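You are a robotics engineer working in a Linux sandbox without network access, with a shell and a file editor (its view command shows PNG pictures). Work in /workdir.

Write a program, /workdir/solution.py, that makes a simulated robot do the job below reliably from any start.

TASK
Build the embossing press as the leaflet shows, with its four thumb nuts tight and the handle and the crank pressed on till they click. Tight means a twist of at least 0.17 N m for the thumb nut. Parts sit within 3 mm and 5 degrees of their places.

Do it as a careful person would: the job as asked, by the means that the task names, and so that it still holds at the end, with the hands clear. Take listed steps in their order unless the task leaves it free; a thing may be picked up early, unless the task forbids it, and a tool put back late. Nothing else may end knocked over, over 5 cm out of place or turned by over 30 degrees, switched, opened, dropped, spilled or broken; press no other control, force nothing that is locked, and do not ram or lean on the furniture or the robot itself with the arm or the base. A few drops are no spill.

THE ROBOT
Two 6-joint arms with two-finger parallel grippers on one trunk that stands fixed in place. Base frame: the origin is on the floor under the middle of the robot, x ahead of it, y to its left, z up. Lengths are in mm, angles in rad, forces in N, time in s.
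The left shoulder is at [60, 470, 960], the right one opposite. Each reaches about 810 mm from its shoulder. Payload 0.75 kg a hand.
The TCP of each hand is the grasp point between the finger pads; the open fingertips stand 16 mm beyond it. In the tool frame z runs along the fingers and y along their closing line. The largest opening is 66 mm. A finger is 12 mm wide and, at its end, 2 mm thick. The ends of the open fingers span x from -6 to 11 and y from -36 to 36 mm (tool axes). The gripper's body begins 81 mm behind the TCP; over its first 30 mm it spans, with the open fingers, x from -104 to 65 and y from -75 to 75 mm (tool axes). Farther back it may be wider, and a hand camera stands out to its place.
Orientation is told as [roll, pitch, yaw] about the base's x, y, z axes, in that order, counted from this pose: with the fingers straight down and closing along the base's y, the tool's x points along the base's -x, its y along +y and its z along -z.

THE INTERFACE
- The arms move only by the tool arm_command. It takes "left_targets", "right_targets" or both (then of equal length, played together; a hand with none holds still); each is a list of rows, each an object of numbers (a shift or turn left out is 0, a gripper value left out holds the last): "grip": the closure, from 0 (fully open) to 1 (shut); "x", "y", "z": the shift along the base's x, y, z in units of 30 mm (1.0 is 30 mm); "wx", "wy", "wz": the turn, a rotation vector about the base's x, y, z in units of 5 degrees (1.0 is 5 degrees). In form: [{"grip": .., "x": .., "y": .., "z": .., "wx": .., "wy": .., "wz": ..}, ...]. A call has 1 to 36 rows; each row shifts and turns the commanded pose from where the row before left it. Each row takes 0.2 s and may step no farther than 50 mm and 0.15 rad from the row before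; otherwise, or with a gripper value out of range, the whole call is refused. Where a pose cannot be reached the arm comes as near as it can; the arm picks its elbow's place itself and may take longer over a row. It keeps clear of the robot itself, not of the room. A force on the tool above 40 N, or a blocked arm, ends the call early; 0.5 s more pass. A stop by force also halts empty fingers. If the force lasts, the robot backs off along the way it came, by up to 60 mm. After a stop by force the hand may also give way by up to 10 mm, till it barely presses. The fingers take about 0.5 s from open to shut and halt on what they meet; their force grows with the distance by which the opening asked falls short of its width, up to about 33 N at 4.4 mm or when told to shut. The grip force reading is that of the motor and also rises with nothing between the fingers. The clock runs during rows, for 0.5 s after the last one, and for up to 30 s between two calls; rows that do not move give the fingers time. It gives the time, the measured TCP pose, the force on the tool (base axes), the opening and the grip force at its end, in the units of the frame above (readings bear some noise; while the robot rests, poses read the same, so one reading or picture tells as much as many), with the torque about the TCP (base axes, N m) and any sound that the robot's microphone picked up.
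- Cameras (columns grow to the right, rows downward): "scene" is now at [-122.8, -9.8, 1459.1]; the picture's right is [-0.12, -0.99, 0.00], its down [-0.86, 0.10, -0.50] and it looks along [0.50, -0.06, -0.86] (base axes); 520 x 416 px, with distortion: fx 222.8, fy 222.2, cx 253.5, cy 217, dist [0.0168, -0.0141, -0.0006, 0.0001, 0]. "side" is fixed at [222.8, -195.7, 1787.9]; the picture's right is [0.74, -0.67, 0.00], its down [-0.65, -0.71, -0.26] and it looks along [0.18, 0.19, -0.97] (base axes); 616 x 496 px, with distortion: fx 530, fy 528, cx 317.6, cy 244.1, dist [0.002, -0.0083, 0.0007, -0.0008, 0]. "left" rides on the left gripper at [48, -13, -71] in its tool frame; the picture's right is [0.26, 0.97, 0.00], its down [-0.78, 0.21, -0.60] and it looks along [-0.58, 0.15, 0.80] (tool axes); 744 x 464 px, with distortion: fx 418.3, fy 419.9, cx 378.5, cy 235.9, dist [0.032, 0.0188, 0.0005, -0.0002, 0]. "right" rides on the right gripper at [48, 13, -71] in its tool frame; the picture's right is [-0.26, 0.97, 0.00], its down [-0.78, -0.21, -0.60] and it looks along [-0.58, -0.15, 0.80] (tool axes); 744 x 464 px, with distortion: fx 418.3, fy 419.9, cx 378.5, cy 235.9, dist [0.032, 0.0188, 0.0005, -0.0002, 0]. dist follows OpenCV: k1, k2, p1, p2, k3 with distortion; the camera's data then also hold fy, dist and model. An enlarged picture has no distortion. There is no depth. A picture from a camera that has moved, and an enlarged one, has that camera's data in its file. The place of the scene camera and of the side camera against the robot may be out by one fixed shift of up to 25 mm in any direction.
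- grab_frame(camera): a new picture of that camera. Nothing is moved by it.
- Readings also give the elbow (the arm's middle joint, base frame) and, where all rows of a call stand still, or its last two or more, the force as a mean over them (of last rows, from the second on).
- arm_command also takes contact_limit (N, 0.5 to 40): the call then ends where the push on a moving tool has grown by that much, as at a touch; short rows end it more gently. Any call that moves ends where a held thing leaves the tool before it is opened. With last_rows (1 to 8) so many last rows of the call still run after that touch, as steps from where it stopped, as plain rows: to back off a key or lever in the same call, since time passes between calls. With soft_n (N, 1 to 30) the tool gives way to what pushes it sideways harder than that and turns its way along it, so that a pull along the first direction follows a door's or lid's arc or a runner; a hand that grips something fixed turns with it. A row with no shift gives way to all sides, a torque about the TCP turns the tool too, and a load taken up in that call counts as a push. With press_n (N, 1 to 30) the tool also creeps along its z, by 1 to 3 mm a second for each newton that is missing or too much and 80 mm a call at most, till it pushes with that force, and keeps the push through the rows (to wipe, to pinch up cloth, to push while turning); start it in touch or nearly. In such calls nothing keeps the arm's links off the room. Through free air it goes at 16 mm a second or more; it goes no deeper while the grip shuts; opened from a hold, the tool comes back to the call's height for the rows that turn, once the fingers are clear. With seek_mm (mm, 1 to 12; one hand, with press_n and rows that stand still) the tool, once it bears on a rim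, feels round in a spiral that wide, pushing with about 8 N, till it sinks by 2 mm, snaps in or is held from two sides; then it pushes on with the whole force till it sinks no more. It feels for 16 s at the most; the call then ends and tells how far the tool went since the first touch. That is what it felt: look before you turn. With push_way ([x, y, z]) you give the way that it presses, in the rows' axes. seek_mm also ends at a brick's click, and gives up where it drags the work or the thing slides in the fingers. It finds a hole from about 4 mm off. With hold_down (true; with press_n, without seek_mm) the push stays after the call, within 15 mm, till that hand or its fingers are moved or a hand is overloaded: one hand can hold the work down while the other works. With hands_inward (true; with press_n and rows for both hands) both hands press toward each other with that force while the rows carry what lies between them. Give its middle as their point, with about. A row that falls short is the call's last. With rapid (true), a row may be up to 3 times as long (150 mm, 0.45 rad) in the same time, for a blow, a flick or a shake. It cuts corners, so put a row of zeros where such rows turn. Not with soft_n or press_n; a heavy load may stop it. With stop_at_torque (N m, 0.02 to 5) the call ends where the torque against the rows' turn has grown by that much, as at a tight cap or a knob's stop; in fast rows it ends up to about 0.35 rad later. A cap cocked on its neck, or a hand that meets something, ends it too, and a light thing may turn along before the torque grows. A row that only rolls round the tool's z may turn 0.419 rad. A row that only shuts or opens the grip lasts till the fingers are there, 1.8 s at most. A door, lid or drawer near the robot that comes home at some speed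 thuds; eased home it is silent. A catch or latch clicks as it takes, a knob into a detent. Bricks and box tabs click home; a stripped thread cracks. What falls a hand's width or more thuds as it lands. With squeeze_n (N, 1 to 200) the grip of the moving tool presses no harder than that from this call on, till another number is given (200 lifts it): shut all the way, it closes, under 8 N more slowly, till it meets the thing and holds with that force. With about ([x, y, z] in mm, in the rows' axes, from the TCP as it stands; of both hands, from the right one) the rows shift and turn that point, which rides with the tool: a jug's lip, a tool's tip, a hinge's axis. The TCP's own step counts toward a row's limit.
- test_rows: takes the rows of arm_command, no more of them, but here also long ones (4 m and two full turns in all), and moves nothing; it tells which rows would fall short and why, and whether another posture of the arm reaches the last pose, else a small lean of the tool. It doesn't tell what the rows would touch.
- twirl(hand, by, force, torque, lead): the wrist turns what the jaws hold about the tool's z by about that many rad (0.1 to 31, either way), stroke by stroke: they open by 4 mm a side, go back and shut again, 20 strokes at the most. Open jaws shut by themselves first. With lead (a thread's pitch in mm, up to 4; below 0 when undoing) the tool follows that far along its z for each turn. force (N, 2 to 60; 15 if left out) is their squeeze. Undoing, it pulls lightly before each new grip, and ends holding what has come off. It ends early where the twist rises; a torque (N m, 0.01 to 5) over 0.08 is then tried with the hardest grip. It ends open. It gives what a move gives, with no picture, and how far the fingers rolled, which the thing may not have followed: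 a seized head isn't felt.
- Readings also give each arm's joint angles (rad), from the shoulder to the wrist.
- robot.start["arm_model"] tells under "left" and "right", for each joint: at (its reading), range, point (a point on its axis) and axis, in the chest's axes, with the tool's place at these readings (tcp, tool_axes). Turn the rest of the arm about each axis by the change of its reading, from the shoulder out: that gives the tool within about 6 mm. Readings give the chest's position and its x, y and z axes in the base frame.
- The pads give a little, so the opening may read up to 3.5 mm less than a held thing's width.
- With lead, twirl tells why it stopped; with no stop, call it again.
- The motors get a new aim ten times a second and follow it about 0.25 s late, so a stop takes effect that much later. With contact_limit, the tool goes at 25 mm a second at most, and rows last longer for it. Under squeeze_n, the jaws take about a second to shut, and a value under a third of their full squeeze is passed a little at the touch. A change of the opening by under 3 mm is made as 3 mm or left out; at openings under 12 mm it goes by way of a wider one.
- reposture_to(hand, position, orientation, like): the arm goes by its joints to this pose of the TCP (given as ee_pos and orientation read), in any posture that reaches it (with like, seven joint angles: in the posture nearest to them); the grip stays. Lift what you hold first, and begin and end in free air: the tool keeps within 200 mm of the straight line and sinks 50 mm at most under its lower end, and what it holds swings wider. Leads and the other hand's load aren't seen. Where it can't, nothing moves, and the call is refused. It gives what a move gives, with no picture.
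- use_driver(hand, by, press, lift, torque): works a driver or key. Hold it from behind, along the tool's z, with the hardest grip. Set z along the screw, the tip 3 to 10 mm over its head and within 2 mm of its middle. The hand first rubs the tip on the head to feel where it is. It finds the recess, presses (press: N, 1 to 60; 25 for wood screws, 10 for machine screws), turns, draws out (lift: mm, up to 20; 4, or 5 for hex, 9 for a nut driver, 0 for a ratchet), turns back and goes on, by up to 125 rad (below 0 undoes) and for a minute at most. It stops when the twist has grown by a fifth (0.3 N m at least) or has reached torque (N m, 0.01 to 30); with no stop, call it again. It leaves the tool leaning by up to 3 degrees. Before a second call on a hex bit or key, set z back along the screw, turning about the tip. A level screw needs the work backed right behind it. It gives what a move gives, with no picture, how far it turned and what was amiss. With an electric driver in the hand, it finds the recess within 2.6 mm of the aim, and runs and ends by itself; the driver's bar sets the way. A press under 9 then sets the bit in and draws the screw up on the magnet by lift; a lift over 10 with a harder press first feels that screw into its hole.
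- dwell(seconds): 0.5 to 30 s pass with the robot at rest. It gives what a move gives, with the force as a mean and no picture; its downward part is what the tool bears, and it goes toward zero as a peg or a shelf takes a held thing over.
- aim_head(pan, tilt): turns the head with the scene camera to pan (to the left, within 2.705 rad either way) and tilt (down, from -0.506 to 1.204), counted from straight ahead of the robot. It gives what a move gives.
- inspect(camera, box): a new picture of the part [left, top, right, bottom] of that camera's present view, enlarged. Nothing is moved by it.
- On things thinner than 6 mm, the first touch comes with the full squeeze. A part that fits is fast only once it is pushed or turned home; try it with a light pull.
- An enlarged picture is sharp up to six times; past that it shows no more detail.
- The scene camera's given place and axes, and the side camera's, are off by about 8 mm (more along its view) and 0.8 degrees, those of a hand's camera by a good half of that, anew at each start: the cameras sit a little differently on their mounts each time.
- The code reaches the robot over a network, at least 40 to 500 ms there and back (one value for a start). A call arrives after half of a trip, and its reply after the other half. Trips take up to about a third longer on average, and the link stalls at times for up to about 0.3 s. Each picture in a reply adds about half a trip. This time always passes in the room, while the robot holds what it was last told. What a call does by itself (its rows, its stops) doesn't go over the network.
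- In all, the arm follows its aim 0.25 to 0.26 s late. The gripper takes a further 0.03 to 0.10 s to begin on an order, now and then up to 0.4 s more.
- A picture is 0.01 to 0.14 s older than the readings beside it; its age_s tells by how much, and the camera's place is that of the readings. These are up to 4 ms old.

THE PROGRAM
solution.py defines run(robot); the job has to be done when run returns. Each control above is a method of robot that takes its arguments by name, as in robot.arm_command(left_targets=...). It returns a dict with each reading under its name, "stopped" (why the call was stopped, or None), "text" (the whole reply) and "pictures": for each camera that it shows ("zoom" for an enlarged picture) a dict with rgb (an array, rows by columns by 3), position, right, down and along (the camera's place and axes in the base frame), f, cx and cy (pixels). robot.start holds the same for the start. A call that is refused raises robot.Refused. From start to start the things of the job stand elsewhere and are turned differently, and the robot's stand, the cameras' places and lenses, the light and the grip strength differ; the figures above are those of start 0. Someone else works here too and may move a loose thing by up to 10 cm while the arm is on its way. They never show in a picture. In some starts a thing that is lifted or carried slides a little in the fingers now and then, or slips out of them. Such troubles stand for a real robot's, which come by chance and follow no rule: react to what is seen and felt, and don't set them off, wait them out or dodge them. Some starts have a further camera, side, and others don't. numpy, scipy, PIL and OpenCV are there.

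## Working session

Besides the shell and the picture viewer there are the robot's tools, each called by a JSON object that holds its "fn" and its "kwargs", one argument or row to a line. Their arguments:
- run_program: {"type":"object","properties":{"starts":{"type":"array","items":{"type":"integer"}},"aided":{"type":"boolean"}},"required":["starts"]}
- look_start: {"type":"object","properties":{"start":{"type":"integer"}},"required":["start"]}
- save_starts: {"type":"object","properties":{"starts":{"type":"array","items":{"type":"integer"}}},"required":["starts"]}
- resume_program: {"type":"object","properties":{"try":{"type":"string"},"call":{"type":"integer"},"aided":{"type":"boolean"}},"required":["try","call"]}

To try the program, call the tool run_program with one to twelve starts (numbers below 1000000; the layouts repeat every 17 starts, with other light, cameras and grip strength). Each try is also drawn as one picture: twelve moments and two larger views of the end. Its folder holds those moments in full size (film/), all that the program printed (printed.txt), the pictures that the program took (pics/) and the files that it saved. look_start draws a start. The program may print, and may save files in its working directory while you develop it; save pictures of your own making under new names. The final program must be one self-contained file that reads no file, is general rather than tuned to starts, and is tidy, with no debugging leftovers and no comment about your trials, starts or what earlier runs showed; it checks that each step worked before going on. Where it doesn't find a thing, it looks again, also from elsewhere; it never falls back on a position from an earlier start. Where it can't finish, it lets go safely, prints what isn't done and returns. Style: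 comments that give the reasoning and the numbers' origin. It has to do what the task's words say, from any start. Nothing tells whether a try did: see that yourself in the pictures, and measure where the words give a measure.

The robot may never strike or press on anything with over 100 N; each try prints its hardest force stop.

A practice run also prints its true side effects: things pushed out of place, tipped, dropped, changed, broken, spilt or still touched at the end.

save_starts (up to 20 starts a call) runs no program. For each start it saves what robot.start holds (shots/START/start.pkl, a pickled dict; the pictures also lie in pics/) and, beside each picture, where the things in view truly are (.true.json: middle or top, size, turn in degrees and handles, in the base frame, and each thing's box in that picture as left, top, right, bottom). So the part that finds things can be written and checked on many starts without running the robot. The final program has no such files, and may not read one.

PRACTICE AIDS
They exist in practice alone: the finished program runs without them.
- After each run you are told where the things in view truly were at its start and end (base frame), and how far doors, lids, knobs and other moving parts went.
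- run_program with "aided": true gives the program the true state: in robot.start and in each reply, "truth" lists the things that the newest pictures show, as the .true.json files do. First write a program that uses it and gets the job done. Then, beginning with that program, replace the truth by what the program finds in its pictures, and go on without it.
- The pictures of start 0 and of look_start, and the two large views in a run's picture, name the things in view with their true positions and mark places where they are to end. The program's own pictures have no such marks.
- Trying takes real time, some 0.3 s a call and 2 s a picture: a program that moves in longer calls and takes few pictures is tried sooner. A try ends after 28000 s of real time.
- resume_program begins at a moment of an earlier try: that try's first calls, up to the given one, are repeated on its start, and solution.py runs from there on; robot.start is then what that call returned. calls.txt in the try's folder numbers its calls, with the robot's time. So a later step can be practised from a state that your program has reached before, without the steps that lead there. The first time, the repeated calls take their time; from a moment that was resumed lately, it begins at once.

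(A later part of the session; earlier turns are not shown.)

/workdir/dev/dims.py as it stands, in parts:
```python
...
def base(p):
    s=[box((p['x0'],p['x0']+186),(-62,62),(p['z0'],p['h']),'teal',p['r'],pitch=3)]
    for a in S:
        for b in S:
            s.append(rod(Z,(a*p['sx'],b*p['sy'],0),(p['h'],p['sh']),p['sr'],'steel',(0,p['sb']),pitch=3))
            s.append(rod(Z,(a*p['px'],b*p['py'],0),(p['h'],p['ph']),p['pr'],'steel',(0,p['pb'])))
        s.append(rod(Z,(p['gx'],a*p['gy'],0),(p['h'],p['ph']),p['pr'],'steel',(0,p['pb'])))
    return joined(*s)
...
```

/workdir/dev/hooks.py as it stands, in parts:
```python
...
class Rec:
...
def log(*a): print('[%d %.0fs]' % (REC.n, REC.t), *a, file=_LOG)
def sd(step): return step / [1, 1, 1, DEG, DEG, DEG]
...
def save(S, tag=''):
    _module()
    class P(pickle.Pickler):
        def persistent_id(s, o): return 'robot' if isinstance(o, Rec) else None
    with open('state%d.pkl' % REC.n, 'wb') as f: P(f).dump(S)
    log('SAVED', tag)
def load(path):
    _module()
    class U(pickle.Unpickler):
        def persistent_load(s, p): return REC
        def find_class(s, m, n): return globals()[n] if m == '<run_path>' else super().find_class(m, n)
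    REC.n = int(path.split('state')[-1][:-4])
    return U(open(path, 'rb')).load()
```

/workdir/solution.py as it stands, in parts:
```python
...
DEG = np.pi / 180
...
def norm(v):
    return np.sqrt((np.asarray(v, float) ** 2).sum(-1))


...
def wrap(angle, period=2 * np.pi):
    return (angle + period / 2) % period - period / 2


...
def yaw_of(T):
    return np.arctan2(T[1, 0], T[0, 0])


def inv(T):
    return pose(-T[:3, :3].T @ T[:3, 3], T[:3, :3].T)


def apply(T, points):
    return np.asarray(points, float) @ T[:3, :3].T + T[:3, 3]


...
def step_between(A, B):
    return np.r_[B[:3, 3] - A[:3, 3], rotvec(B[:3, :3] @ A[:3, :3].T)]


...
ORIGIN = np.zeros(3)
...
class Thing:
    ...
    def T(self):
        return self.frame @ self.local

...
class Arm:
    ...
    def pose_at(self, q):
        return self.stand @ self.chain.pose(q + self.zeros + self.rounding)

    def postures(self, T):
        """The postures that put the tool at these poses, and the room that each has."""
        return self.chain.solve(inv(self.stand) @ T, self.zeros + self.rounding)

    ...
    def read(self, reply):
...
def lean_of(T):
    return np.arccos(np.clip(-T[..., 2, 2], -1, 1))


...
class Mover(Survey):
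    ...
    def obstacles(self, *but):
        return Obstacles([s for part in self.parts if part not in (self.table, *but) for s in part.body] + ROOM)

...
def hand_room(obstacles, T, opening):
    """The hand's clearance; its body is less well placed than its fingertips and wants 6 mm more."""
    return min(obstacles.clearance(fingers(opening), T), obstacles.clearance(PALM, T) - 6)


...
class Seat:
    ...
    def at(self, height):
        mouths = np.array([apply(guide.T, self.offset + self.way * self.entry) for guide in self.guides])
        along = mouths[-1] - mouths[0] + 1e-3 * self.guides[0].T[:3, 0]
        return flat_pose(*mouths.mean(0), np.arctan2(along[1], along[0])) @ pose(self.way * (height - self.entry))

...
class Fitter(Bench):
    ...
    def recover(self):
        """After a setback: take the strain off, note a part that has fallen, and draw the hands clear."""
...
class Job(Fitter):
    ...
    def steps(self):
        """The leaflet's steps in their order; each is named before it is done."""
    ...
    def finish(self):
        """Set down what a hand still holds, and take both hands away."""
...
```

```bash
cd /workdir && cat src/l_fit.py src/m_job.py; cat dev/hooks.py dev/build.py dev/lg.sh
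```

```text
# ----------------------------------------------------------------------------------------------
# Fitting a part. The fits have about 0.7 mm of play, so both hands' cameras watch: the holding
# hand's from behind the part, the other's from the side.
# ----------------------------------------------------------------------------------------------

OVERTRAVEL = 3.0        # the arm gives about 1 mm a newton, so this is a light push
ROLLS = [turn(X * angle * DEG) for angle in (0, -20, 20, -40, 40, -60, 60)]


class Seat:
    """Where a part belongs: at an offset from one guide, or midway between two. It comes in against
    the way, meets the guides at the entry height, and is let go short of home by up to the slack."""

    def __init__(self, kind, guides, offset, entry, short=0.0, slack=2.0, way=Z, facing=ORIGIN):
        self.kind, self.guides, self.offset, self.entry = kind, guides, np.array(offset, float), entry
        self.short, self.slack, self.way, self.facing = short, slack, way, facing
        self.part, self.snaps = None, kind in ("handle", "crank")

    def at(self, height):
        mouths = np.array([apply(guide.T, self.offset + self.way * self.entry) for guide in self.guides])
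        along = mouths[-1] - mouths[0] + 1e-3 * self.guides[0].T[:3, 0]
        return flat_pose(*mouths.mean(0), np.arctan2(along[1], along[0])) @ pose(self.way * (height - self.entry))

    @property
    def outward(self):
        return self.at(0)[:3, :3] @ self.way

    @property
    def hover(self):
        """A height at which the part is clear of the whole press."""
        bottom = apply(self.at(0), corners_of(SHAPES[self.kind]))[:, 2].min()
        return 14 + (TABLE + STUD_TOP - bottom if self.way is Z else self.entry + 6)

    @property
    def height(self):
        return (self.part.T - self.at(0))[:3, 3] @ self.outward

    @property
    def tilt(self):
        if "roller" in self.kind:
            return abs(self.part.T[2, 0])
        return np.arccos(min(self.part.T[:3, :3] @ self.way @ self.outward, 1))

    def astray(self, T):
        """How far the part's holes and guiding edges, some way out from its middle, are beside those of pose T."""
        keys = 0.7 * corners_of(self.part.solids) * (1 - self.way) * (self.way is Z)
        return norm(np.cross(apply(T, keys) - apply(self.part.T, keys), self.outward)).max()


class Fitter(Bench):
    def study(self, arm, seat, *moves):
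        """Look at the seat and its part with both hands' cameras. Tells whether the part was seen."""
        marks = list(dict.fromkeys([self.base, *seat.guides]))
        for mark in marks:
            self.belief.unsettle(mark, NUDGED / 4)
        self.belief.unsettle(seat.part, moves[0])
        region = np.r_[seat.part.corners, apply(seat.at(seat.entry / 2), corners_of(seat.part.solids))]
        anchored = seen = False
        for view in (self.other(arm).camera.look(region, 25), arm.camera.look()):
            for mark in marks:
                anchored |= self.see(view, mark, *[STILL, SHOVED][:2 - anchored], mover=self.base)
            seen |= self.see(view, seat.part, STILL, *moves[1:])
        if not anchored:
            self.check_base(self.other(arm), STILL, SHOVED)
        return seen

    def stand_by(self, arm, seat, tools):
        """Bring the other hand's camera to bear on the seat, clear of the poses that this arm will take."""
        arm.busy = True
        self.watch(self.other(arm), seat.at(seat.entry)[:3, 3], [seat.part, *seat.guides],
                   facing=seat.at(0)[:3, :3] @ seat.facing, shun=arm.postures(np.array(tools))[0])
        arm.busy = False

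    def insert(self, arm, seat, turned):
        part, beside = seat.part, np.eye(4)

        def goal(height):
            return seat.at(height) @ beside @ turned @ inv(part.local)

        def look():
            if not self.study(arm, seat, *SLIPS):
                raise Trouble(f"the {part.kind} doesn't show in the fingers")

        def centre(height, within):
            for _ in range(8):
                arm.slide(goal(height), pitch=5, free=height > seat.entry)
                if seat.astray(goal(height) @ part.local) < within and arm.miss(goal(height)) < 0.8 + within:
                    break

        self.travel(arm, goal(seat.hover))
        self.stand_by(arm, seat, [goal(0), backed(goal(0), 60)])
        look()
        if hand_room(self.obstacles(part), goal(seat.short), arm.opening + 2) < -4:
            raise Trouble(f"the {part.kind} has slid in the fingers")
        if seat.hover > seat.entry + 20:
            centre(seat.hover - 6, 1.5)
            centre(seat.entry + 8, 1.5)
            look()
        height, end = seat.entry + 4, seat.short or -OVERTRAVEL
        for snags in range(8):
            centre(height, 0.45)
            look()
            if seat.astray(goal(height) @ part.local) > 0.6:
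                centre(height, 0.45)
            # A part that has snagged shows as a lag of the arm; further in, rubbing adds to that.
            for height, lag in zip(np.r_[np.arange(height - 10, end + 2, -12), end], [3.5] + [5.5] * 9):
                arm.slide(goal(height), pitch=2.5, free=False)
                if seat.height > height + lag:
                    break
            look()
            if seat.height < seat.short + seat.slack and seat.tilt < 5 * DEG:
                return
            height = seat.height + 4
            arm.slide(shifted(arm.T, 4 * seat.outward), pitch=2.5, free=False)
            # If looking again doesn't help, the pictures mislead: feel round in a widening spiral.
            beside = pose(rot(seat.way * 2.4 * snags) @ Y * 0.45 * np.sqrt(snags))
        raise Trouble(f"the {part.kind} doesn't go in")

    def sits(self, arm, seat, *moves):
        """Whether the part, which has been let go at its seat, is in it."""
        if not self.study(arm, seat, *moves):
            self.lose(seat.part)
        aside = norm(np.cross((seat.part.T - seat.at(0))[:3, 3], seat.outward))
        return seat.height < (seat.entry - 1.5 if seat.snaps else 1.5) and seat.tilt < (8 if seat.snaps else 4) * DEG and aside < 2.5

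    def mount(self, seat):
        """Bring a part into its seat, from wherever an earlier attempt has left it."""
        self.find_lost("base")
        if seat.part and (seat.part.lost or seat.part.holder is self.base):
            arm = min(self.arms, key=lambda a: norm(a.chain.shoulder - seat.at(0)[:3, 3]))
            if seat.part.holder is not self.base:
                self.belief.put(seat.part, seat.at(0), NUDGED, self.base)
            seat.part.lost = False
            self.look_down(arm, seat.part.middle, 220, self.chance.uniform(-1, 1))
            self.stand_by(arm, seat, [arm.T])
            with suppress(Trouble):
                if self.sits(arm, seat, SLIPS[0], spread(1, 4, 5, 3), spread(4, seat.entry / 2, 10, 8)):
                    return
        self.find_lost(seat.kind)
        parts = [arm.held for arm in self.arms if arm.held] or [seat.part]
        if parts == [None]:
            parts = [part for part in self.of_kind(seat.kind) if part.holder is None]
        likes = ROLLS if "roller" in seat.kind else LIKE.get(seat.kind, [np.eye(4)])
        goals = [Halt(seat.at(seat.short) @ like, seat.outward * (seat.hover - seat.short), spare=2) for like in likes]
        arm, halt = self.fetch(parts, goals)
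        seat.part = arm.held
        self.insert(arm, seat, likes[goals.index(halt)])
        self.belief.put(seat.part, seat.at(seat.height * seat.snaps), spread(0.6, 0.2, 0.3, 0.8), self.base)
        self.let_go(arm)
        if not self.sits(arm, seat, SLIPS[0] * 9 * seat.snaps, spread(1, 4, 5, 3)):
            raise Trouble(f"the {seat.kind} doesn't sit")

    def recover(self):
        """After a setback: take the strain off, note a part that has fallen, and draw the hands clear."""
        for arm in self.arms:
            arm.busy, part = False, arm.held
            with suppress(Trouble):
                arm.relax()
                if part and arm.opening < 5:
                    self.belief.put(part, part.T, SHOVED)
                    part.lost, arm.held = True, None
                if arm.held:
                    self.lift(arm, self.base.T[:3, 0] if part.kind == "crank" and part.middle[2] > TABLE + 22 else Z)
                elif arm.opening < WIDEST - 5:
                    self.let_go(arm)

    def persist(self, step, *arguments):
        for self.setbacks in range(8):
            with suppress(Trouble):
                return step(*arguments)
            self.recover()
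        return step(*arguments)


# ----------------------------------------------------------------------------------------------
# The job.
# ----------------------------------------------------------------------------------------------

BRIDGE_TOP, THREAD_START, LEAD = 97.0, 102.7, 1.0      # a nut slides down to the thread, then takes 5.7 turns
TIGHT = 0.27            # N m over the twist of a running nut: the task's 0.17, and the reading's error twice
RUNNING_SQUEEZE = 15    # N; the fingers slip round a nut at about 0.2 N m with it
NUT_STEP = 7.5 * DEG
WRIST_ON_AXIS = -1.0    # degrees of lean that put the wrist over the pads, so that only the last joint turns


def pokes(opening, yaws):
    """Tool poses with the fingertips on a face whose normal is z; leaning, their lower corner is at its origin."""
    return [Grasp(ORIGIN, opening, yaw, lean, cost=abs(lean) / 4, pad=np.array([PAD[0] - np.clip(lean / 2, -5, 5), 0, TIP]))
            for yaw in yaws for lean in range(-50, 51, 5)]


class Job(Fitter):
    def stroke(self, seat):
        """The arm that can turn a nut furthest at one go, and its tool's poses for that in the seat's axes."""
        turns = np.array([turn(-Z * NUT_STEP * k) for k in range(96)])
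        obstacles, strokes = self.obstacles(seat.part), []
        for arm, lean in itertools.product(self.arms, (WRIST_ON_AXIS, -8, 8, -16, 16, -24, 24, -32, 32, -40, 40)):
            tools = turns @ Grasp((0, 0, 6.5 + abs(lean) / 15), 0, 0, lean).T
            q, room = arm.postures(np.array([seat.at(-6), seat.at(30)])[:, None] @ tools)
            good = (room.min(0) > 0.15) & (np.abs(np.diff(q[0], axis=0, prepend=q[0, :1])).max(1) < 0.5)
            for k in np.flatnonzero(good):
                good[k] = hand_room(obstacles, seat.at(-5) @ tools[k], 33) > 0.5
            for run in np.split(np.arange(96), np.flatnonzero(~good)):
                if len(run) > 8:
                    strokes.append((len(run) - abs(lean) / 2 + 4 * self.setbacks * self.chance.random(), arm, tools[run[1:]]))
        if not strokes:
            raise Trouble("no arm can turn the nut")
        return max(strokes, key=lambda stroke: stroke[0])[1:]

    def screw_down(self, seat):
        """Run the nut down with a light grip till it stops, then turn it on in small steps with the
        full grip till the wrist's torque shows that it is tight."""
        if self.setbacks:
            self.mount(seat)
        nut, (arm, tools) = seat.part, self.stroke(seat)
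        self.travel(arm, within_reach(arm, self.standoff(arm, seat.at(seat.height) @ tools[0])), WIDEST)
        self.stand_by(arm, seat, seat.at(0) @ tools[::4])
        self.sits(arm, seat, SLIPS[0])
        running, snug = [], False
        for _ in range(6 + int(400 / len(tools))):
            start = seat.at(max(seat.height, BRIDGE_TOP - THREAD_START))
            arm.slide(start @ tools[0], pitch=5, opening=35)
            arm.settle(start @ tools[0], 0.8)
            arm.grip(0, FULL_SQUEEZE if snug else RUNNING_SQUEEZE)
            if not 20 < arm.opening < 26:
                raise Trouble("the fingers missed the nut")
            angles = np.arange(1, 20) * 2 * DEG if snug else np.arange(1, len(tools)) * NUT_STEP
            path = arm.postures(np.array([start @ flat_pose(0, 0, -LEAD * a / (2 * np.pi), -a) @ tools[0] for a in angles]))[0]
            width, proving, tight = arm.opening, snug, False
            for piece in np.array_split(np.arange(len(path)), len(path) if proving else len(path) // 6 + 1):
                arm.play(path[piece], free=False)
                running += [arm.twist][:len(running) < 10]
                twist = arm.twist - np.clip(np.median(running), -0.05, 0.1)
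                tight, snug = proving and twist > TIGHT, twist > 0.1 or arm.opening > width + 0.6
                if tight or (snug and not proving) or arm.opening < 20:
                    break
            arm.relax()
            arm.grip(35)
            height = max(seat.height - LEAD * angles[piece[-1]] / (2 * np.pi), BRIDGE_TOP - THREAD_START)
            nut.local = shifted(nut.local, Z * (height - seat.height))
            snug |= height == BRIDGE_TOP - THREAD_START and not proving
            if tight:
                self.let_go(arm)
                self.sits(arm, seat, SLIPS[0], spread(0.2, 3, 1, 1))
                if seat.height < BRIDGE_TOP - THREAD_START + 1.5:
                    return
                raise Trouble("the nut binds before it is down")
            arm.play([*path[:piece[-1]][::-1], arm.postures(start @ tools[0])[0]])
            view = self.other(arm).camera.look(self.base.corners)
            self.see(view, self.base, NUDGED, SHOVED)
        raise Trouble("the nut doesn't get tight")

    def poke_for(self, arms, face, grasps, shun=()):
        """The best arm and pose to press on a face with, clear of the given balls."""
        obstacles, off = self.obstacles(), face @ pose(4 * Z)
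        costs = self.holding_costs(np.array([face, face @ pose(25 * Z)]), np.array([g.T for g in grasps]))
        costs += np.array([g.cost for g in grasps]) + self.chance.random(len(grasps)) * min(self.setbacks, 3)
        for side, index in zip(*np.unravel_index(np.argsort(costs, axis=None), costs.shape)):
            arm, grasp = self.arms[side], grasps[index]
            if (arm in arms and costs[side, index] < np.inf and hand_room(obstacles, off @ grasp.T, grasp.width) > 2.5
                    and all(apart(balls(arm, arm.postures(face @ grasp.T)[0]), other) > 20 for other in shun)):
                return arm, grasp
        raise Trouble("no hand can press there")

    def press(self, arm, part, face, grasp, forces):
        """Set the fingertips on a face of the part, and press ever harder till it clicks."""
        self.travel(arm, self.standoff(arm, part.T @ face @ grasp.T), WIDEST)
        view = arm.camera.look()
        self.see(view, self.base, NUDGED, SHOVED)
        self.see(view, part, SLIPS[0])
        arm.grip(grasp.width, FULL_SQUEEZE)
        clicks, face = arm.clicks, part.T @ face
        arm.slide(face @ pose(12 * Z) @ grasp.T, pitch=6)
        arm.settle(face @ pose(5 * Z) @ grasp.T, 1)
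        arm.slide(face @ pose(-Z) @ grasp.T, pitch=2, free=False)
        q = arm.postures(face @ pose(-2 * Z) @ grasp.T)[0]
        for force in forces:
            if arm.clicks == clicks:
                arm.play([q], free=False, push=-force * face[:3, 2])

    def ease_off(self, arm):
        arm.relax()
        arm.slide(within_reach(arm, self.standoff(arm, arm.T)), pitch=6, free=False)
        arm.grip(WIDEST)

    def snap_on(self, seat, face, grasps, clicks, bridge):
        """Mount the handle or the crank and press it home. A level push would shift the press, so
        the other hand holds that down meanwhile."""
        def clicked():
            return sum(arm.clicks for arm in self.arms) > clicks

        self.mount(seat)
        if clicked():
            return
        arm, grasp = self.poke_for(self.arms, seat.part.T @ face, grasps)
        other = self.other(arm)
        if seat.way is X:
            top, shun = pose((-15, 0, 8)), [balls(arm, arm.postures(seat.part.T @ face @ grasp.T)[0])]
            self.press(other, bridge, top, self.poke_for([other], bridge.T @ top, pokes(0, range(0, 360, 15)), shun)[1], (8, 15, 22))
            other.busy = True
        self.press(arm, seat.part, face, grasp, range(3, 37, 3))        # the task gives 5 to 25 N
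        self.ease_off(arm)
        if other.busy:
            other.busy = False
            self.ease_off(other)
        self.belief.unsettle(self.base, NUDGED)
        self.belief.unsettle(seat.part, SLIPS[1] / 4)
        if not clicked():
            raise Trouble(f"the {seat.kind} doesn't click")

    def steps(self):
        """The leaflet's steps in their order; each is named before it is done."""
        def mounted(*seats):
            for seat in seats:
                self.persist(self.mount, seat)
            return [seat.part for seat in seats]

        def in_frames(kind, z, **options):
            return mounted(*[Seat(kind, [frame], Z * z, FRAME_HEIGHT - z, **options) for frame in frames])

        def on_base(kind, places, z, top, **options):
            return [Seat(kind, [self.base], (x, y, z), top - z, **options) for x, y in places]

        yield "the base"
        self.survey()
        for step in (self.calibrate, self.clear_bench, self.set_base):
            self.persist(step)
        yield "the side frames"
        frames = mounted(*on_base("frame", [(a * STUD_X, 0) for a in SIDES], PLATE_TOP, STUD_TOP))
        for roller_, z in (("steel roller", SILL), ("brass roller", SILL + BLOCK_HEIGHT)):
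            yield f"the {roller_} with its blocks"
            mounted(Seat(roller_, in_frames("block", z), Z * AXLE, 19, facing=Y))   # its body meets the blocks first
        yield "the pads"
        in_frames("pad", SILL + 2 * BLOCK_HEIGHT, short=4, slack=2.8)       # the brass roller stops the fingers
        yield "the guard and the feed plates"
        mounted(*on_base("guard", [(GUARD_X + 0.5, 0)], PLATE_TOP, PIN_TOP))
        mounted(*on_base("feed plate", [(0, b * FEED_Y) for b in SIDES], PLATE_TOP, PIN_TOP, short=2, slack=2.8))
        yield "the bridge"
        bridge, = mounted(*on_base("bridge", [(0, 0)], PLATE_TOP + FRAME_HEIGHT, STUD_TOP))
        yield "the thumb nuts"
        for seat in on_base("nut", [(a * STUD_X, a * b * STUD_Y) for b, a in PAIRS], THREAD_START, STUD_TOP):    # crosswise
            mounted(seat)
            self.persist(self.screw_down, seat)
        yield "the crank"
        self.persist(self.snap_on, Seat("crank", self.of_kind("steel roller"), X * 85, 14, slack=7, way=X, facing=Z),
                     pose(X * 20.2, rot(Y * np.pi / 2)), pokes(0, range(0, 360, 15)), sum(a.clicks for a in self.arms), bridge)
        yield "the handle"
        self.persist(self.snap_on, Seat("handle", [bridge], Z * 8, 6.5, slack=4),
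                     pose(Z * 31), pokes(36, (90, 270)), sum(a.clicks for a in self.arms), bridge)

    def finish(self):
        """Set down what a hand still holds, and take both hands away."""
        self.recover()
        for arm in self.arms:
            with suppress(Trouble):
                if arm.held:
                    obstacles, grip = self.obstacles(arm.held), inv(arm.held.local)
                    spots = self.spots(arm.held)
                    self.put_down(arm, max(spots, key=lambda s: arm.reaches(s.poses @ grip) * 50
                                           + hand_room(obstacles, s.T @ grip, arm.opening + 8)).T)
            with suppress(Trouble):
                self.park(arm)


def run(robot):
    job, doing = Job(robot), None
    try:
        for doing in job.steps():
            print("next:", doing)
        print("The press is built.")
    except Trouble as trouble:
        print(f"Not done: {doing} and all that follows in the leaflet, because {trouble}.")
    finally:
        job.finish()
# ---- dev only: recording, overlays
import pickle, time, os, traceback
np.set_printoptions(suppress=True, linewidth=200, precision=1)
_LOG = open('log.txt', 'w', buffering=1)
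class Rec:
    def __init__(s, r):
        s._r = r; s.start = r.start; s.Refused = r.Refused; s.n = 0; s.t = 0; s.truth = r.start.get('truth'); s.pics = 0
        global REC; REC = s
    def __getattr__(s, name):
        if name.startswith('__'): raise AttributeError(name)
        def f(**k):
            out = getattr(s._r, name)(**k); s.n += 1; s.t = out.get('t', s.t); s.truth = out.get('truth') or s.truth
            s.pics += name in ('inspect', 'grab_frame')
            extra = [l for l in out['text'].split('\n') if not l.startswith(('t:', 'left', 'right', 'chest', 'head', 'stops so'))]
            if name not in ('inspect', 'grab_frame') and (extra or out['stopped']): log('   !', name, out['stopped'], ' | '.join(extra)[:400])
            return out
        return f
    def __getstate__(s): return {}
def log(*a): print('[%d %.0fs]' % (REC.n, REC.t), *a, file=_LOG)
def sd(step): return step / [1, 1, 1, DEG, DEG, DEG]
def overlay(view, items, name):
    im = cv2.LUT(view.rgb[:, :, ::-1].copy(), (255 * (np.arange(256) / 255) ** .75).astype(np.uint8))
    for solids, T, scr, col in items:
        o = Outline(view, solids, T, scr, most=500)
        if len(o.points):
            for p in o.seen(view, T)[1]: cv2.circle(im, tuple(int(x) for x in p * 16), 10, col, -1, cv2.LINE_AA, 4)
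    cv2.putText(im, name, (3, 16), 0, .6, (0, 0, 0), 3); cv2.putText(im, name, (3, 16), 0, .6, (0, 255, 255), 1)
    os.makedirs('o', exist_ok=True); cv2.imwrite('o/' + name.replace(' ', '_') + '.jpg', im)
_fit = Sight.fit
def _fit2(self, view, thing, *a, **k):
    t0 = time.process_time(); f = _fit(self, view, thing, *a, **k); t1 = time.process_time() - t0
    d = np.sqrt(np.diag(self.belief.doubt(thing, view.camera)))
    if not len(f.hits): return f
    log('   fit', view.camera.kind[0], thing.kind, 'q %.2f n %d' % (f.quality, len(f.hits)), 'd', sd(step_between(thing.T, f.T)), 'sd', sd(d), '%.1fs' % t1)
    overlay(view, [(thing.solids, f.T, self.screens(view, thing), (0, 255, 0) if f.quality > .5 else (0, 0, 255))], '%04d %s%s' % (REC.n, thing.kind, self.parts.index(thing) if thing in self.parts else ''))
    return f
Sight.fit = _fit2
NAMES = {'press base': ('base', (-9, 0, 55)), 'side frame': ('frame', (0, 0, 36.5)), 'bronze bearing block': ('block', (0, 0, 14)), 'pressure pad': ('pad', (0, 0, 5)),
         'plain steel roller': ('steel roller', (5.5, 0, 0)), 'ribbed brass roller': ('brass roller', (-4, 0, 0)), 'feed plate': ('feed plate', (0, 0, 20.5)),
         'gear guard': ('guard', (0, 0, 38)), 'top bridge': ('bridge', (0, 0, 4)), 'thumb nut': ('nut', (0, 0, 7))}
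def true_pose(t):
    kind, c = NAMES[t['name']]
    return kind, flat_pose(*t['centre'], (t['yaw'] - 90 * ('roller' in kind)) * DEG) @ pose(-np.array(c))
import sys, types
def _module():
    m = types.ModuleType(__name__); m.__dict__.update(globals()); sys.modules[__name__] = m
def save(S, tag=''):
    _module()
    class P(pickle.Pickler):
        def persistent_id(s, o): return 'robot' if isinstance(o, Rec) else None
    with open('state%d.pkl' % REC.n, 'wb') as f: P(f).dump(S)
    log('SAVED', tag)
def load(path):
    _module()
    class U(pickle.Unpickler):
        def persistent_load(s, p): return REC
        def find_class(s, m, n): return globals()[n] if m == '<run_path>' else super().find_class(m, n)
    REC.n = int(path.split('state')[-1][:-4])
    return U(open(path, 'rb')).load()
import sys,glob,re
# build.py [experiment.py] : src/*.py (+ experiment, whose run() overrides) -> solution.py
open('/workdir/solution.py','w').write('def run(robot):\n    raise RuntimeError("build failed")\n')
s=''.join(open(f).read() for f in sorted(glob.glob('/workdir/src/*.py')))
for f in sys.argv[1:]: s+='\n\n'+open(f).read()
compile(s,'built','exec'); open('/workdir/solution.py','w').write(s); print(s.count('\n'),'lines')
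#!/bin/bash
# lg.sh RUN : short log (fits only when poor)
for d in /workdir/runs/$1*; do echo == $d; awk '!/ fit /||/q 0\.[0-5]/' $d/log.txt | grep -v -E "travel|lifted|\] at |inhand" | sed 's/ sd .*//; s/\] \[[-0-9., ]*\] w/] w/; s/  */ /g' | cut -c1-${2:-150} | tail -n ${3:-40}; done
```

```bash
cd /workdir && cat dev/mock.py dev/exp0.py dev/vis.py; ls runs/038_start5; head -5 runs/038_start5/calls.txt; df -h . | tail -1; du -sh runs
```

```text
# kinematic mock of the whole job on the stored layouts: mock.py [-v] n...
exec(open('/workdir/dev/vis.py').read())
import time,traceback
np.set_printoptions(precision=0)
VERB='-v' in sys.argv
LAY=pickle.load(open('/workdir/dev/layouts.pkl','rb'))
class Bot:
    class Refused(Exception): pass
OUT=[]; ROWS=[0]
def note(s):
    OUT.append(s)
    if VERB: print(s)
def play(self,path,free=True,push=ORIGIN,opening=None):
    assert np.abs(np.diff(np.array([self.q]+list(path)),axis=0)).max()<1.2,'jump'
    self.q=np.array(path[-1]); self.T=self.pose_at(self.q); ROWS[0]+=len(path)+4
    if opening is not None: self.opening=min(opening,66)
    if norm(push)>23: self.clicks+=1
    self.twist=.5*(self.squeeze==200 and self.opening<30)
def grip(self,o,squeeze=None):
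    self.squeeze=squeeze or self.squeeze; self.opening=min(o,66) if o>0 else (self.want or 22.7); self.want=None
Arm.play=play; Arm.grip=grip; Arm.align=lambda s:None; Arm.want=None
Camera.look=lambda *a,**k:None; Sight.see=lambda *a,**k:True
_c=Hands.close_on
def close_on(self,arm,part,g,sw=0):
    arm.want=g.width-1; r=hand_room(self.obstacles(part),part.T@g.T,g.width+9)
    note('%s:%s%.0f%s'%(part.kind[:3],arm.name[0].upper(),lean_of(part.T@g.T)/DEG,'(%.1f)'%r if r<1 else '')); sw and note('sw%d'%sw); _c(self,arm,part,g,sw)
Hands.close_on=close_on
_p=Hands.put_down
def put_down(self,arm,T): note('>%s'%T[:2,3]); _p(self,arm,T)
Hands.put_down=put_down
_i=Fitter.insert
def insert(self,arm,seat,t):
    T=seat.at(seat.short)@t@inv(seat.part.local); r=hand_room(self.obstacles(seat.part),T,arm.opening+3)
    note('>%.0f%s'%(lean_of(T)/DEG,'(%.1f)'%r if r<1 else '')); _i(self,arm,seat,t); arm.slide(T)
Fitter.insert=insert
_s=Job.stroke
def stroke(self,seat):
    arm,t=_s(self,seat); note('turn:%s%.0f/%.0f'%(arm.name[0].upper(),lean_of(t[0])/DEG,len(t)*7.5)); return arm,t
Job.stroke=stroke
_pr=Job.press
def press(self,arm,part,face,g,f):
    arm.want=.1; note('press:%s%.0f'%(arm.name[0].upper(),lean_of(part.T@face@g.T)/DEG)); _pr(self,arm,part,face,g,f)
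Job.press=press
_r=Mover.route
def route(self,arm,goal,o):
    r=_r(self,arm,goal,o)
    if r[0]>6: note('LACK%.0f'%r[0])
    return r
Mover.route=route
def persist(self,step,*a):
    for self.setbacks in range(2):
        try:
            r=step(*a)
            if step.__name__=='set_base': note('AT %s %.0f'%(self.base.T[:2,3],yaw_of(self.base.T)/DEG))
            return r
        except Trouble as e:
            note('!!%s'%e)
            if VERB: traceback.print_exc()
            self.recover()
    raise Trouble('gave up')
Fitter.persist=persist
def survey(self):
    off=np.array([0,0,TABLE-LAY[self.n][0][1][2,3]])
    for k,T in LAY[self.n]: self.new_part(k,shifted(T,off*(k=='base')))
    self.base=self.parts[0]; self.trays=self.of_kind("small parts' tray")+self.of_kind('tray'); self.table=self.of_kind('table')[0]
    for a in self.arms: a.play=lambda *x,**k:None; a.q=a.postures(pose((300,a.side*400,1080),DOWN))[0]; a.T=a.pose_at(a.q); del a.play
Mover.survey=survey
if os.environ.get('ONLY'):     # kinds that are just put in their seats
    _m=Fitter.mount
    def mount(self,seat):
        if seat.kind in os.environ['ONLY'].split(','): return _m(self,seat)
        seat.part=[p for p in self.of_kind(seat.kind) if p.holder is None][0]; self.belief.put(seat.part,seat.at(-5.7*(seat.kind=='nut')),NUDGED,self.base)
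    Fitter.mount=mount
    if 'nut' not in os.environ['ONLY']: Job.screw_down=lambda s,x:None
    if 'base' not in os.environ['ONLY']:
        def set_base(s): s.base.local=on_top(*s.stand_for_press(Floor(s,s.trays)))
        Bench.set_base=set_base; Mover.calibrate=lambda s:None
if os.environ.get('X'): exec(open(os.environ['X']).read())
for n in [int(a) for a in sys.argv[1:] if a.isdigit()]:
    b=Bot(); b.start=pickle.load(open('/workdir/shots/%d/start.pkl'%n,'rb')); J=Job(b); J.n=n; OUT.clear(); ROWS[0]=0; t=time.time()
    try:
        for s in J.steps():
            if VERB: print('==',s,'%.0fs'%(time.time()-t))
    except Trouble as e: note('FAILED')
    except Exception: note(traceback.format_exc()[-700:])
    print('##',n,'%.0fs cpu %.0fs sim'%(time.time()-t,ROWS[0]*.2),' '.join(OUT).replace(' >','>'),flush=True)
def swing(arm,T,**k):
    q=arm.posture(T); n=int(max(norm(step_between(arm.T,T)[:3])/35,np.abs(q-arm.q).max()/.11))+1
    arm.play(np.linspace(arm.q,q,n+1)[1:],**k)
def view_pose(arm,P,dist,lean=None,roll=0):
    r=unit((P-arm.chain.shoulder)*[1,1,0]); az=np.arctan2(r[1],r[0])
    for l in np.arange(0 if lean is None else lean,1.2,.1):
        R=rot(Z*az)@rot(-Y*l)@DOWN@rot(Z*roll); T=pose(axes=R); C=T@arm.camera.local
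        T=shifted(T,P-C[:3,3]-dist*unit(C[:3,:3]@[0,-.15,1]))
        if arm.posture(T,.15) is not None: return T
def setup(robot):
    S=Sight(robot)
    for arm in S.arms:
        T=pose((520,arm.side*330,1180),rot(-1.1*Y)@DOWN); swing(arm,T); log('miss',sd(step_between(T,arm.T)))
        for o in (66,20):
            if o<66: arm.grip(o)
            arm.fingers.solids=fingers(arm.opening); S.see(arm.camera.look(),arm.fingers)
        log(arm.camera.local[:3,3],rotvec(arm.camera.local)*100)
        swing(arm,pose((300,arm.side*400,1080),DOWN),opening=66)
    for t in robot.start['truth']:
        k,T=true_pose(t); S.parts.append(S.belief.add(Thing(k,T),spread(3,.3 if k!='base' else .02,.1,2)))
    return S
def calib(robot):
    S=setup(robot); base=S.parts[0]; base.local[2,3]=740
    for arm in S.arms:
        for roll,lean in ((0,0),(1.2,.3),(-1.2,0)):
            T=view_pose(arm,apply(base.T,(0,0,30)),290,lean,roll); swing(arm,T)
            S.see(arm.camera.look(),base)
        swing(arm,pose((300,arm.side*400,1080),DOWN))
    return S
def G(tip,yaw=0,lean=0,side=0):
    return pose(tip,rot(Z*yaw)@DOWN@rot(Y*lean)@rot(X*side))@pose((-3.65,0,-TIP))
def st(arm,tag,goal=None):
    r=arm.reply; log(tag,'' if goal is None else sd(step_between(goal,arm.T)),'F',arm.force,r[arm.name+'_wrist_torque'],'w',arm.opening,r[arm.name+'_gripper_force'])
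def pick(S,arm,part,g,opening,up=45,squeeze=200):
    swing(arm,shifted(part.T@g,Z*(up+90)),opening=66); arm.slide(shifted(part.T@g,Z*up))
    S.see(arm.camera.look(part.corners),part)
    arm.slide(shifted(part.T@g,Z*up*.6),opening=opening); arm.slide(part.T@g,pitch=5); arm.settle(part.T@g,1); st(arm,'at',part.T@g)
    arm.grip(0,squeeze); st(arm,'shut',part.T@g)
    S.belief.put(part,part.T,spread(1.5,1,2,2),arm)
def peek(cam,name,pts=None):
    v=cam.look(pts); overlay(v,[],'%04d %s'%(REC.n,name)); return v
import sys,json,glob,pickle,os
import numpy as np,cv2
np.set_printoptions(suppress=True,linewidth=220,precision=2)
for f in sorted(glob.glob('/workdir/src/*.py')): exec(compile(open(f).read(),f,'exec'))
def loadpic(path):
    j=json.load(open(path[:-3]+'json')); j['rgb']=cv2.imread(path)[:,:,::-1]; return j
def draw(view,items,im=None,sc=1):
    if im is None: im=cv2.resize(view.rgb[:,:,::-1],None,fx=sc,fy=sc,interpolation=cv2.INTER_CUBIC).copy()
    for it in items:
        solids,T=it[:2]; o=Outline(view,solids,T,it[2] if len(it)>2 else ())
        for p in o.seen(view,T)[1][::2]:
            cv2.circle(im,tuple(int(x) for x in ((p+.5)*sc-.5)*16),6,it[3] if len(it)>3 else (0,255,0),-1,cv2.LINE_AA,4)
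    return im
def sheet(ims,cols,path,sc=1):
    ims=[cv2.resize(i,None,fx=sc,fy=sc,interpolation=cv2.INTER_AREA) for i in ims]
    H=max(i.shape[0] for i in ims);W=max(i.shape[1] for i in ims)
    n=-(-len(ims)//cols); M=np.zeros((n*H,cols*W,3),np.uint8)
    for k,i in enumerate(ims): M[k//cols*H:k//cols*H+i.shape[0],k%cols*W:k%cols*W+i.shape[1]]=i
    cv2.imwrite(path,M)
calls.txt
film
film.png
k.pkl
log.txt
o
pics
printed.txt
solution.py
1 2.9 s arm_command
2 3.0 s inspect
3 4.6 s arm_command
4 4.7 s inspect
5 7.3 s arm_command
/dev/vda        252G  2.7G   79G   4% /
966M	runs
```

```bash
cd /workdir && cp dev/hooks.py dev/hooks_old.py && python - <<'E'
s=open('dev/hooks.py').read()
s+='''
def _wrap(cls, name, before=None, after=None):
    old = getattr(cls, name)
    def new(self, *a, **k):
        if before: before(self, *a, **k)
        r = old(self, *a, **k)
        if after: after(self, r, *a, **k)
        return r
    new.__name__ = name; setattr(cls, name, new)
def pid(S, p): return '%s%d' % (p.kind, S.parts.index(p))
def fr(arm): return 'F%s w%.1f' % (arm.force.round(0), arm.opening)
_wrap(Hands, 'close_on', lambda s, arm, part, g, sw=0: log(' take', pid(s, part), arm.name, 'lean %.0f' % (lean_of(part.T @ g.T) / DEG), 'sw', sw, 'at', part.middle, 'room %.1f' % hand_room(s.obstacles(part), part.T @ g.T, g.width + 9)),
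      lambda s, r, arm, part, g, sw=0: log('  shut', 'want %.1f' % g.width, fr(arm), 'miss', sd(step_between(part.T @ g.T, arm.T))))
_wrap(Hands, 'put_down', lambda s, arm, T: log(' put_down', arm.name, T[:3, 3]))
_wrap(Hands, 'let_go', lambda s, arm: log('  let_go', arm.name, fr(arm)))
_wrap(Fitter, 'insert', lambda s, arm, seat, t: log(' insert', arm.name, 'lean %.0f' % (lean_of(seat.at(0) @ t @ inv(seat.part.local)) / DEG)))
def _st(s, r, arm, seat, *m):
    d = apply(inv(seat.at(0)), seat.part.T[:3, 3])
    log('  study', r, 'rel', d.round(2), 'h %.1f tilt %.1f yaw %.1f' % (seat.height, seat.tilt / DEG, wrap(yaw_of(inv(seat.at(0)) @ seat.part.T), np.pi) / DEG), fr(arm))
_wrap(Fitter, 'study', None, _st)
_wrap(Mover, 'refind', lambda s, p: log(' refind', pid(s, p), p.middle), lambda s, r, p: log('  found', p.middle, 'up', p.T[2, :3]))
_wrap(Mover, 'route', None, lambda s, r, arm, g, o: r[0] > 3 and log('  LACK %.0f' % r[0], arm.name))
def _tv(s, r, arm, goal, opening=None):
    d = arm.postures(goal)[0] - arm.q
    if np.abs(d).max() > 0.04: log('  OFF', arm.name, 'q', arm.q / DEG, 'd', d / DEG, fr(arm))
_wrap(Mover, 'travel', None, _tv)
_wrap(Job, 'stroke', None, lambda s, r, seat: log(' stroke', r[0].name, 'lean %.0f span %.0f' % (lean_of(r[1][0]) / DEG, len(r[1]) * 7.5)))
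_wrap(Job, 'press', lambda s, arm, part, face, g, f: log(' press', part.kind, arm.name, 'lean %.0f' % (lean_of(part.T @ face @ g.T) / DEG)))
_wrap(Bench, 'drag', lambda s, arm, g, st: log(' drag', st[:, -1].round(2)), lambda s, r, *a: log('  base', s.base.T[:2, 3], '%.0f' % (yaw_of(s.base.T) / DEG)))
def _pl(arm, r, path, free=True, push=ORIGIN, **o):
    log('     mv', arm.name[0], len(path), 'free' * free, push if norm(push) else '', sd(step_between(arm.pose_at(path[-1]), arm.T)), fr(arm), 'tw %.2f' % arm.twist)
_wrap(Arm, 'play', None, _pl)
_wrap(Survey, 'search', None, lambda s, r, view, kind, *a, **k: r and log('   search', kind, ['%.2f@%s' % (f[0], f[1][:2, 3].round(0)) for f in r]))
_wrap(Mover, 'survey', None, lambda s, r: log(' lost', [p.kind for p in s.parts if p.lost], 'base', s.base.T[:3, 3], '%.0f' % (yaw_of(s.base.T) / DEG)))
RESUME = STOP = None; MAXSET = 4; SKIP = ()
class Stop(Exception): pass
def _persist(self, step, *a):
    k = self.count; self.count += 1
    seat = a[0] if a and isinstance(a[0], Seat) else None
    if k < self.done:
        if seat: seat.part = self.seated[k]
        return
    if STOP is not None and k >= STOP: save(self, k); raise Stop()
    if k in SKIP: return
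    log('== STEP', k, step.__name__, seat and seat.kind, 'cpu %.0f' % time.process_time()); save(self, k)
    for self.setbacks in range(MAXSET + 1):
        try:
            step(*a); break
        except Trouble as e:
            log('!! TROUBLE', e, '@', '>'.join('%s' % f.name for f in traceback.extract_tb(e.__traceback__)[1:] if f.name != 'new'))
            if self.setbacks == MAXSET: raise
        self.recover()
    self.done = k + 1; self.seated[k] = seat and seat.part
Fitter.persist = _persist
def run(robot):
    robot = Rec(robot); job = None
    try:
        if RESUME:
            job = load(RESUME); Mover.survey = lambda s: None
        else:
            job = Job(robot); job.done, job.seated = 0, {}
        job.count = 0
        try:
            for doing in job.steps(): pass
            log('== DONE cpu %.0f' % time.process_time()); print('built')
        except Trouble as e: log('== FAILED', e); print('FAILED', doing, e)
        save(job, 'end'); job.finish()
    except Stop: pass
    except Exception: log(traceback.format_exc()); print('CRASH')
'''
open('dev/hooks.py','w').write(s)
open('dev/build.py','w').write('''import sys,glob,re
# build.py [file.py | NAME=value ...] : src/*.py (+ extras) -> solution.py
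open('/workdir/solution.py','w').write('def run(robot):\\n    raise RuntimeError("build failed")\\n')
s=''.join(open(f).read() for f in sorted(glob.glob('/workdir/src/*.py')))
for f in sys.argv[1:]: s+='\\n\\n'+(f+'\\n' if '=' in f else open(f).read())
compile(s,'built','exec'); open('/workdir/solution.py','w').write(s); print(s.count('\\n'),'lines')
''')
open('dev/lg.sh','w').write('''#!/bin/bash
# lg.sh RUN [level 0..3] [from call] [to call] [lines] : 0 steps+troubles, 1 +actions, 2 +fits, 3 +moves
for d in /workdir/runs/$1*; do echo "#### $(basename $d)"; awk -v L=${2:-1} -v A=${3:-0} -v B=${4:-999999} '{n=substr($1,2)+0; if($1~/^\\[[0-9]/ && (n<A||n>B)) next; if(L<3&&/ mv /) next; if(L<2&&(/ fit /&&!/q 0\\.[0-5]/||/ search /)) next; if(L<1&&$1~/^\\[[0-9]/&&!/TROUBLE|DONE|FAILED| ! |OFF/) next; if(/SAVED/) next; print}' $d/log.txt | sed 's/ sd .*//; s/  */ /g; s/\\[ /[/g; s/\\. / /g; s/\\.\\]/]/g; s/ \\]/]/g' | cut -c1-190 | tail -n ${5:-60}; done
''')
E
python dev/build.py dev/hooks.py STOP=7 MAXSET=2
```

```text
2466 lines
```

{"fn": "run_program", "kwargs": {
  "starts": [5,2]
}}

```text
start 5: the program ran to its end; ended at 591 s after 350 calls; force stops 0; side effects: none; picture: runs/039_start5/film.png
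truly, at the start (base frame, mm): press base middle [394.0, -17.0, 795.0], turned -8.0 degrees; side frame middle [550.0, 349.0, 782.0], turned -91.0 degrees; side frame middle [549.0, 291.0, 782.0], turned -91.0 degrees; bronze bearing block middle [464.0, 352.0, 760.0], turned -91.0 degrees; bronze bearing block middle [462.0, 290.0, 760.0], turned -91.0 degrees; bronze bearing block middle [451.0, 225.0, 760.0], turned -146.0 degrees; bronze bearing block middle [465.0, 93.0, 754.0], turned -102.0 degrees; pressure pad middle [394.0, 343.0, 751.0], turned -162.0 degrees; pressure pad middle [397.0, 292.0, 751.0], turned -91.0 degrees; plain steel roller middle [579.0, -353.0, 762.0], turned -1.0 degrees; ribbed brass roller middle [523.0, -343.0, 762.0], turned -1.0 degrees; feed plate middle [350.0, -284.0, 766.0], turned -91.0 degrees; feed plate middle [308.0, -407.0, 764.0], turned 57.0 degrees; gear guard middle [547.0, 227.0, 784.0], turned -91.0 degrees; top bridge middle [443.0, -346.0, 759.0], turned -91.0 degrees; thumb nut middle [336.0, 355.0, 753.0], turned -91.0 degrees
truly, at the end (base frame, mm): press base middle [354.0, -3.0, 795.0], turned -115.0 degrees; side frame middle [379.0, 48.0, 792.0], turned 65.0 degrees; side frame middle [323.0, -71.0, 792.0], turned -115.0 degrees; bronze bearing block middle [463.0, 352.0, 760.0], turned -91.0 degrees; bronze bearing block middle [462.0, 290.0, 760.0], turned -91.0 degrees; bronze bearing block middle [450.0, 225.0, 760.0], turned -146.0 degrees; bronze bearing block middle [288.0, 101.0, 754.0], turned 0.0 degrees; pressure pad middle [393.0, 343.0, 751.0], turned -162.0 degrees; pressure pad middle [396.0, 292.0, 751.0], turned -91.0 degrees; plain steel roller middle [579.0, -353.0, 762.0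], turned -1.0 degrees; ribbed brass roller middle [523.0, -343.0, 762.0], turned -1.0 degrees; feed plate middle [350.0, -284.0, 766.0], turned -91.0 degrees; feed plate middle [308.0, -407.0, 764.0], turned 57.0 degrees; gear guard middle [547.0, 227.0, 784.0], turned -91.0 degrees; top bridge middle [443.0, -346.0, 759.0], turned -91.0 degrees; thumb nut middle [336.0, 355.0, 753.0], turned -91.0 degrees
FAILED the steel roller with its blocks the block has slid in the fingers

start 2: the program ran to its end; ended at 360 s after 189 calls; force stops 0; side effects: press frame0 is still touched; picture: runs/039_start2/film.png
truly, at the start (base frame, mm): press base middle [444.0, -70.0, 795.0], turned -177.0 degrees; side frame middle [553.0, 292.0, 782.0], turned -90.0 degrees; side frame middle [553.0, 234.0, 782.0], turned -90.0 degrees; bronze bearing block middle [467.0, 293.0, 760.0], turned -90.0 degrees; bronze bearing block middle [467.0, 231.0, 760.0], turned -90.0 degrees; bronze bearing block middle [450.0, 170.0, 760.0], turned -168.0 degrees; bronze bearing block middle [467.0, 107.0, 760.0], turned -90.0 degrees; pressure pad middle [401.0, 293.0, 751.0], turned -90.0 degrees; pressure pad middle [385.0, 204.0, 751.0], turned 163.0 degrees; plain steel roller middle [580.0, -401.0, 762.0], turned -1.0 degrees; ribbed brass roller middle [524.0, -391.0, 762.0], turned -1.0 degrees; feed plate middle [315.0, -305.0, 764.0], turned -132.0 degrees; feed plate middle [314.0, -454.0, 764.0], turned 33.0 degrees; gear guard middle [553.0, 170.0, 784.0], turned -90.0 degrees; top bridge middle [444.0, -394.0, 759.0], turned -91.0 degrees; thumb nut middle [339.0, 293.0, 753.0], turned -90.0 degrees
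truly, at the end (base frame, mm): press base middle [362.0, -69.0, 795.0], turned -130.0 degrees; side frame middle [314.0, -126.0, 865.0], turned -130.0 degrees; side frame middle [398.0, -25.0, 792.0], turned -129.0 degrees; bronze bearing block middle [466.0, 293.0, 760.0], turned -90.0 degrees; bronze bearing block middle [466.0, 231.0, 760.0], turned -90.0 degrees; bronze bearing block middle [449.0, 170.0, 760.0], turned -168.0 degrees; bronze bearing block middle [467.0, 107.0, 760.0], turned -90.0 degrees; pressure pad middle [400.0, 293.0, 751.0], turned -90.0 degrees; pressure pad middle [384.0, 204.0, 751.0], turned 163.0 degrees; plain steel roller middle [580.0, -401.0, 762.0], turned -1.0 degrees; ribbed brass roller middle [524.0, -391.0, 762.0], turned -1.0 degrees; feed plate middle [315.0, -305.0, 764.0], turned -132.0 degrees; feed plate middle [314.0, -454.0, 764.0], turned 33.0 degrees; gear guard middle [552.0, 170.0, 784.0], turned -90.0 degrees; top bridge middle [444.0, -394.0, 759.0], turned -91.0 degrees; thumb nut middle [338.0, 293.0, 753.0], turned -90.0 degrees
CRASH
```

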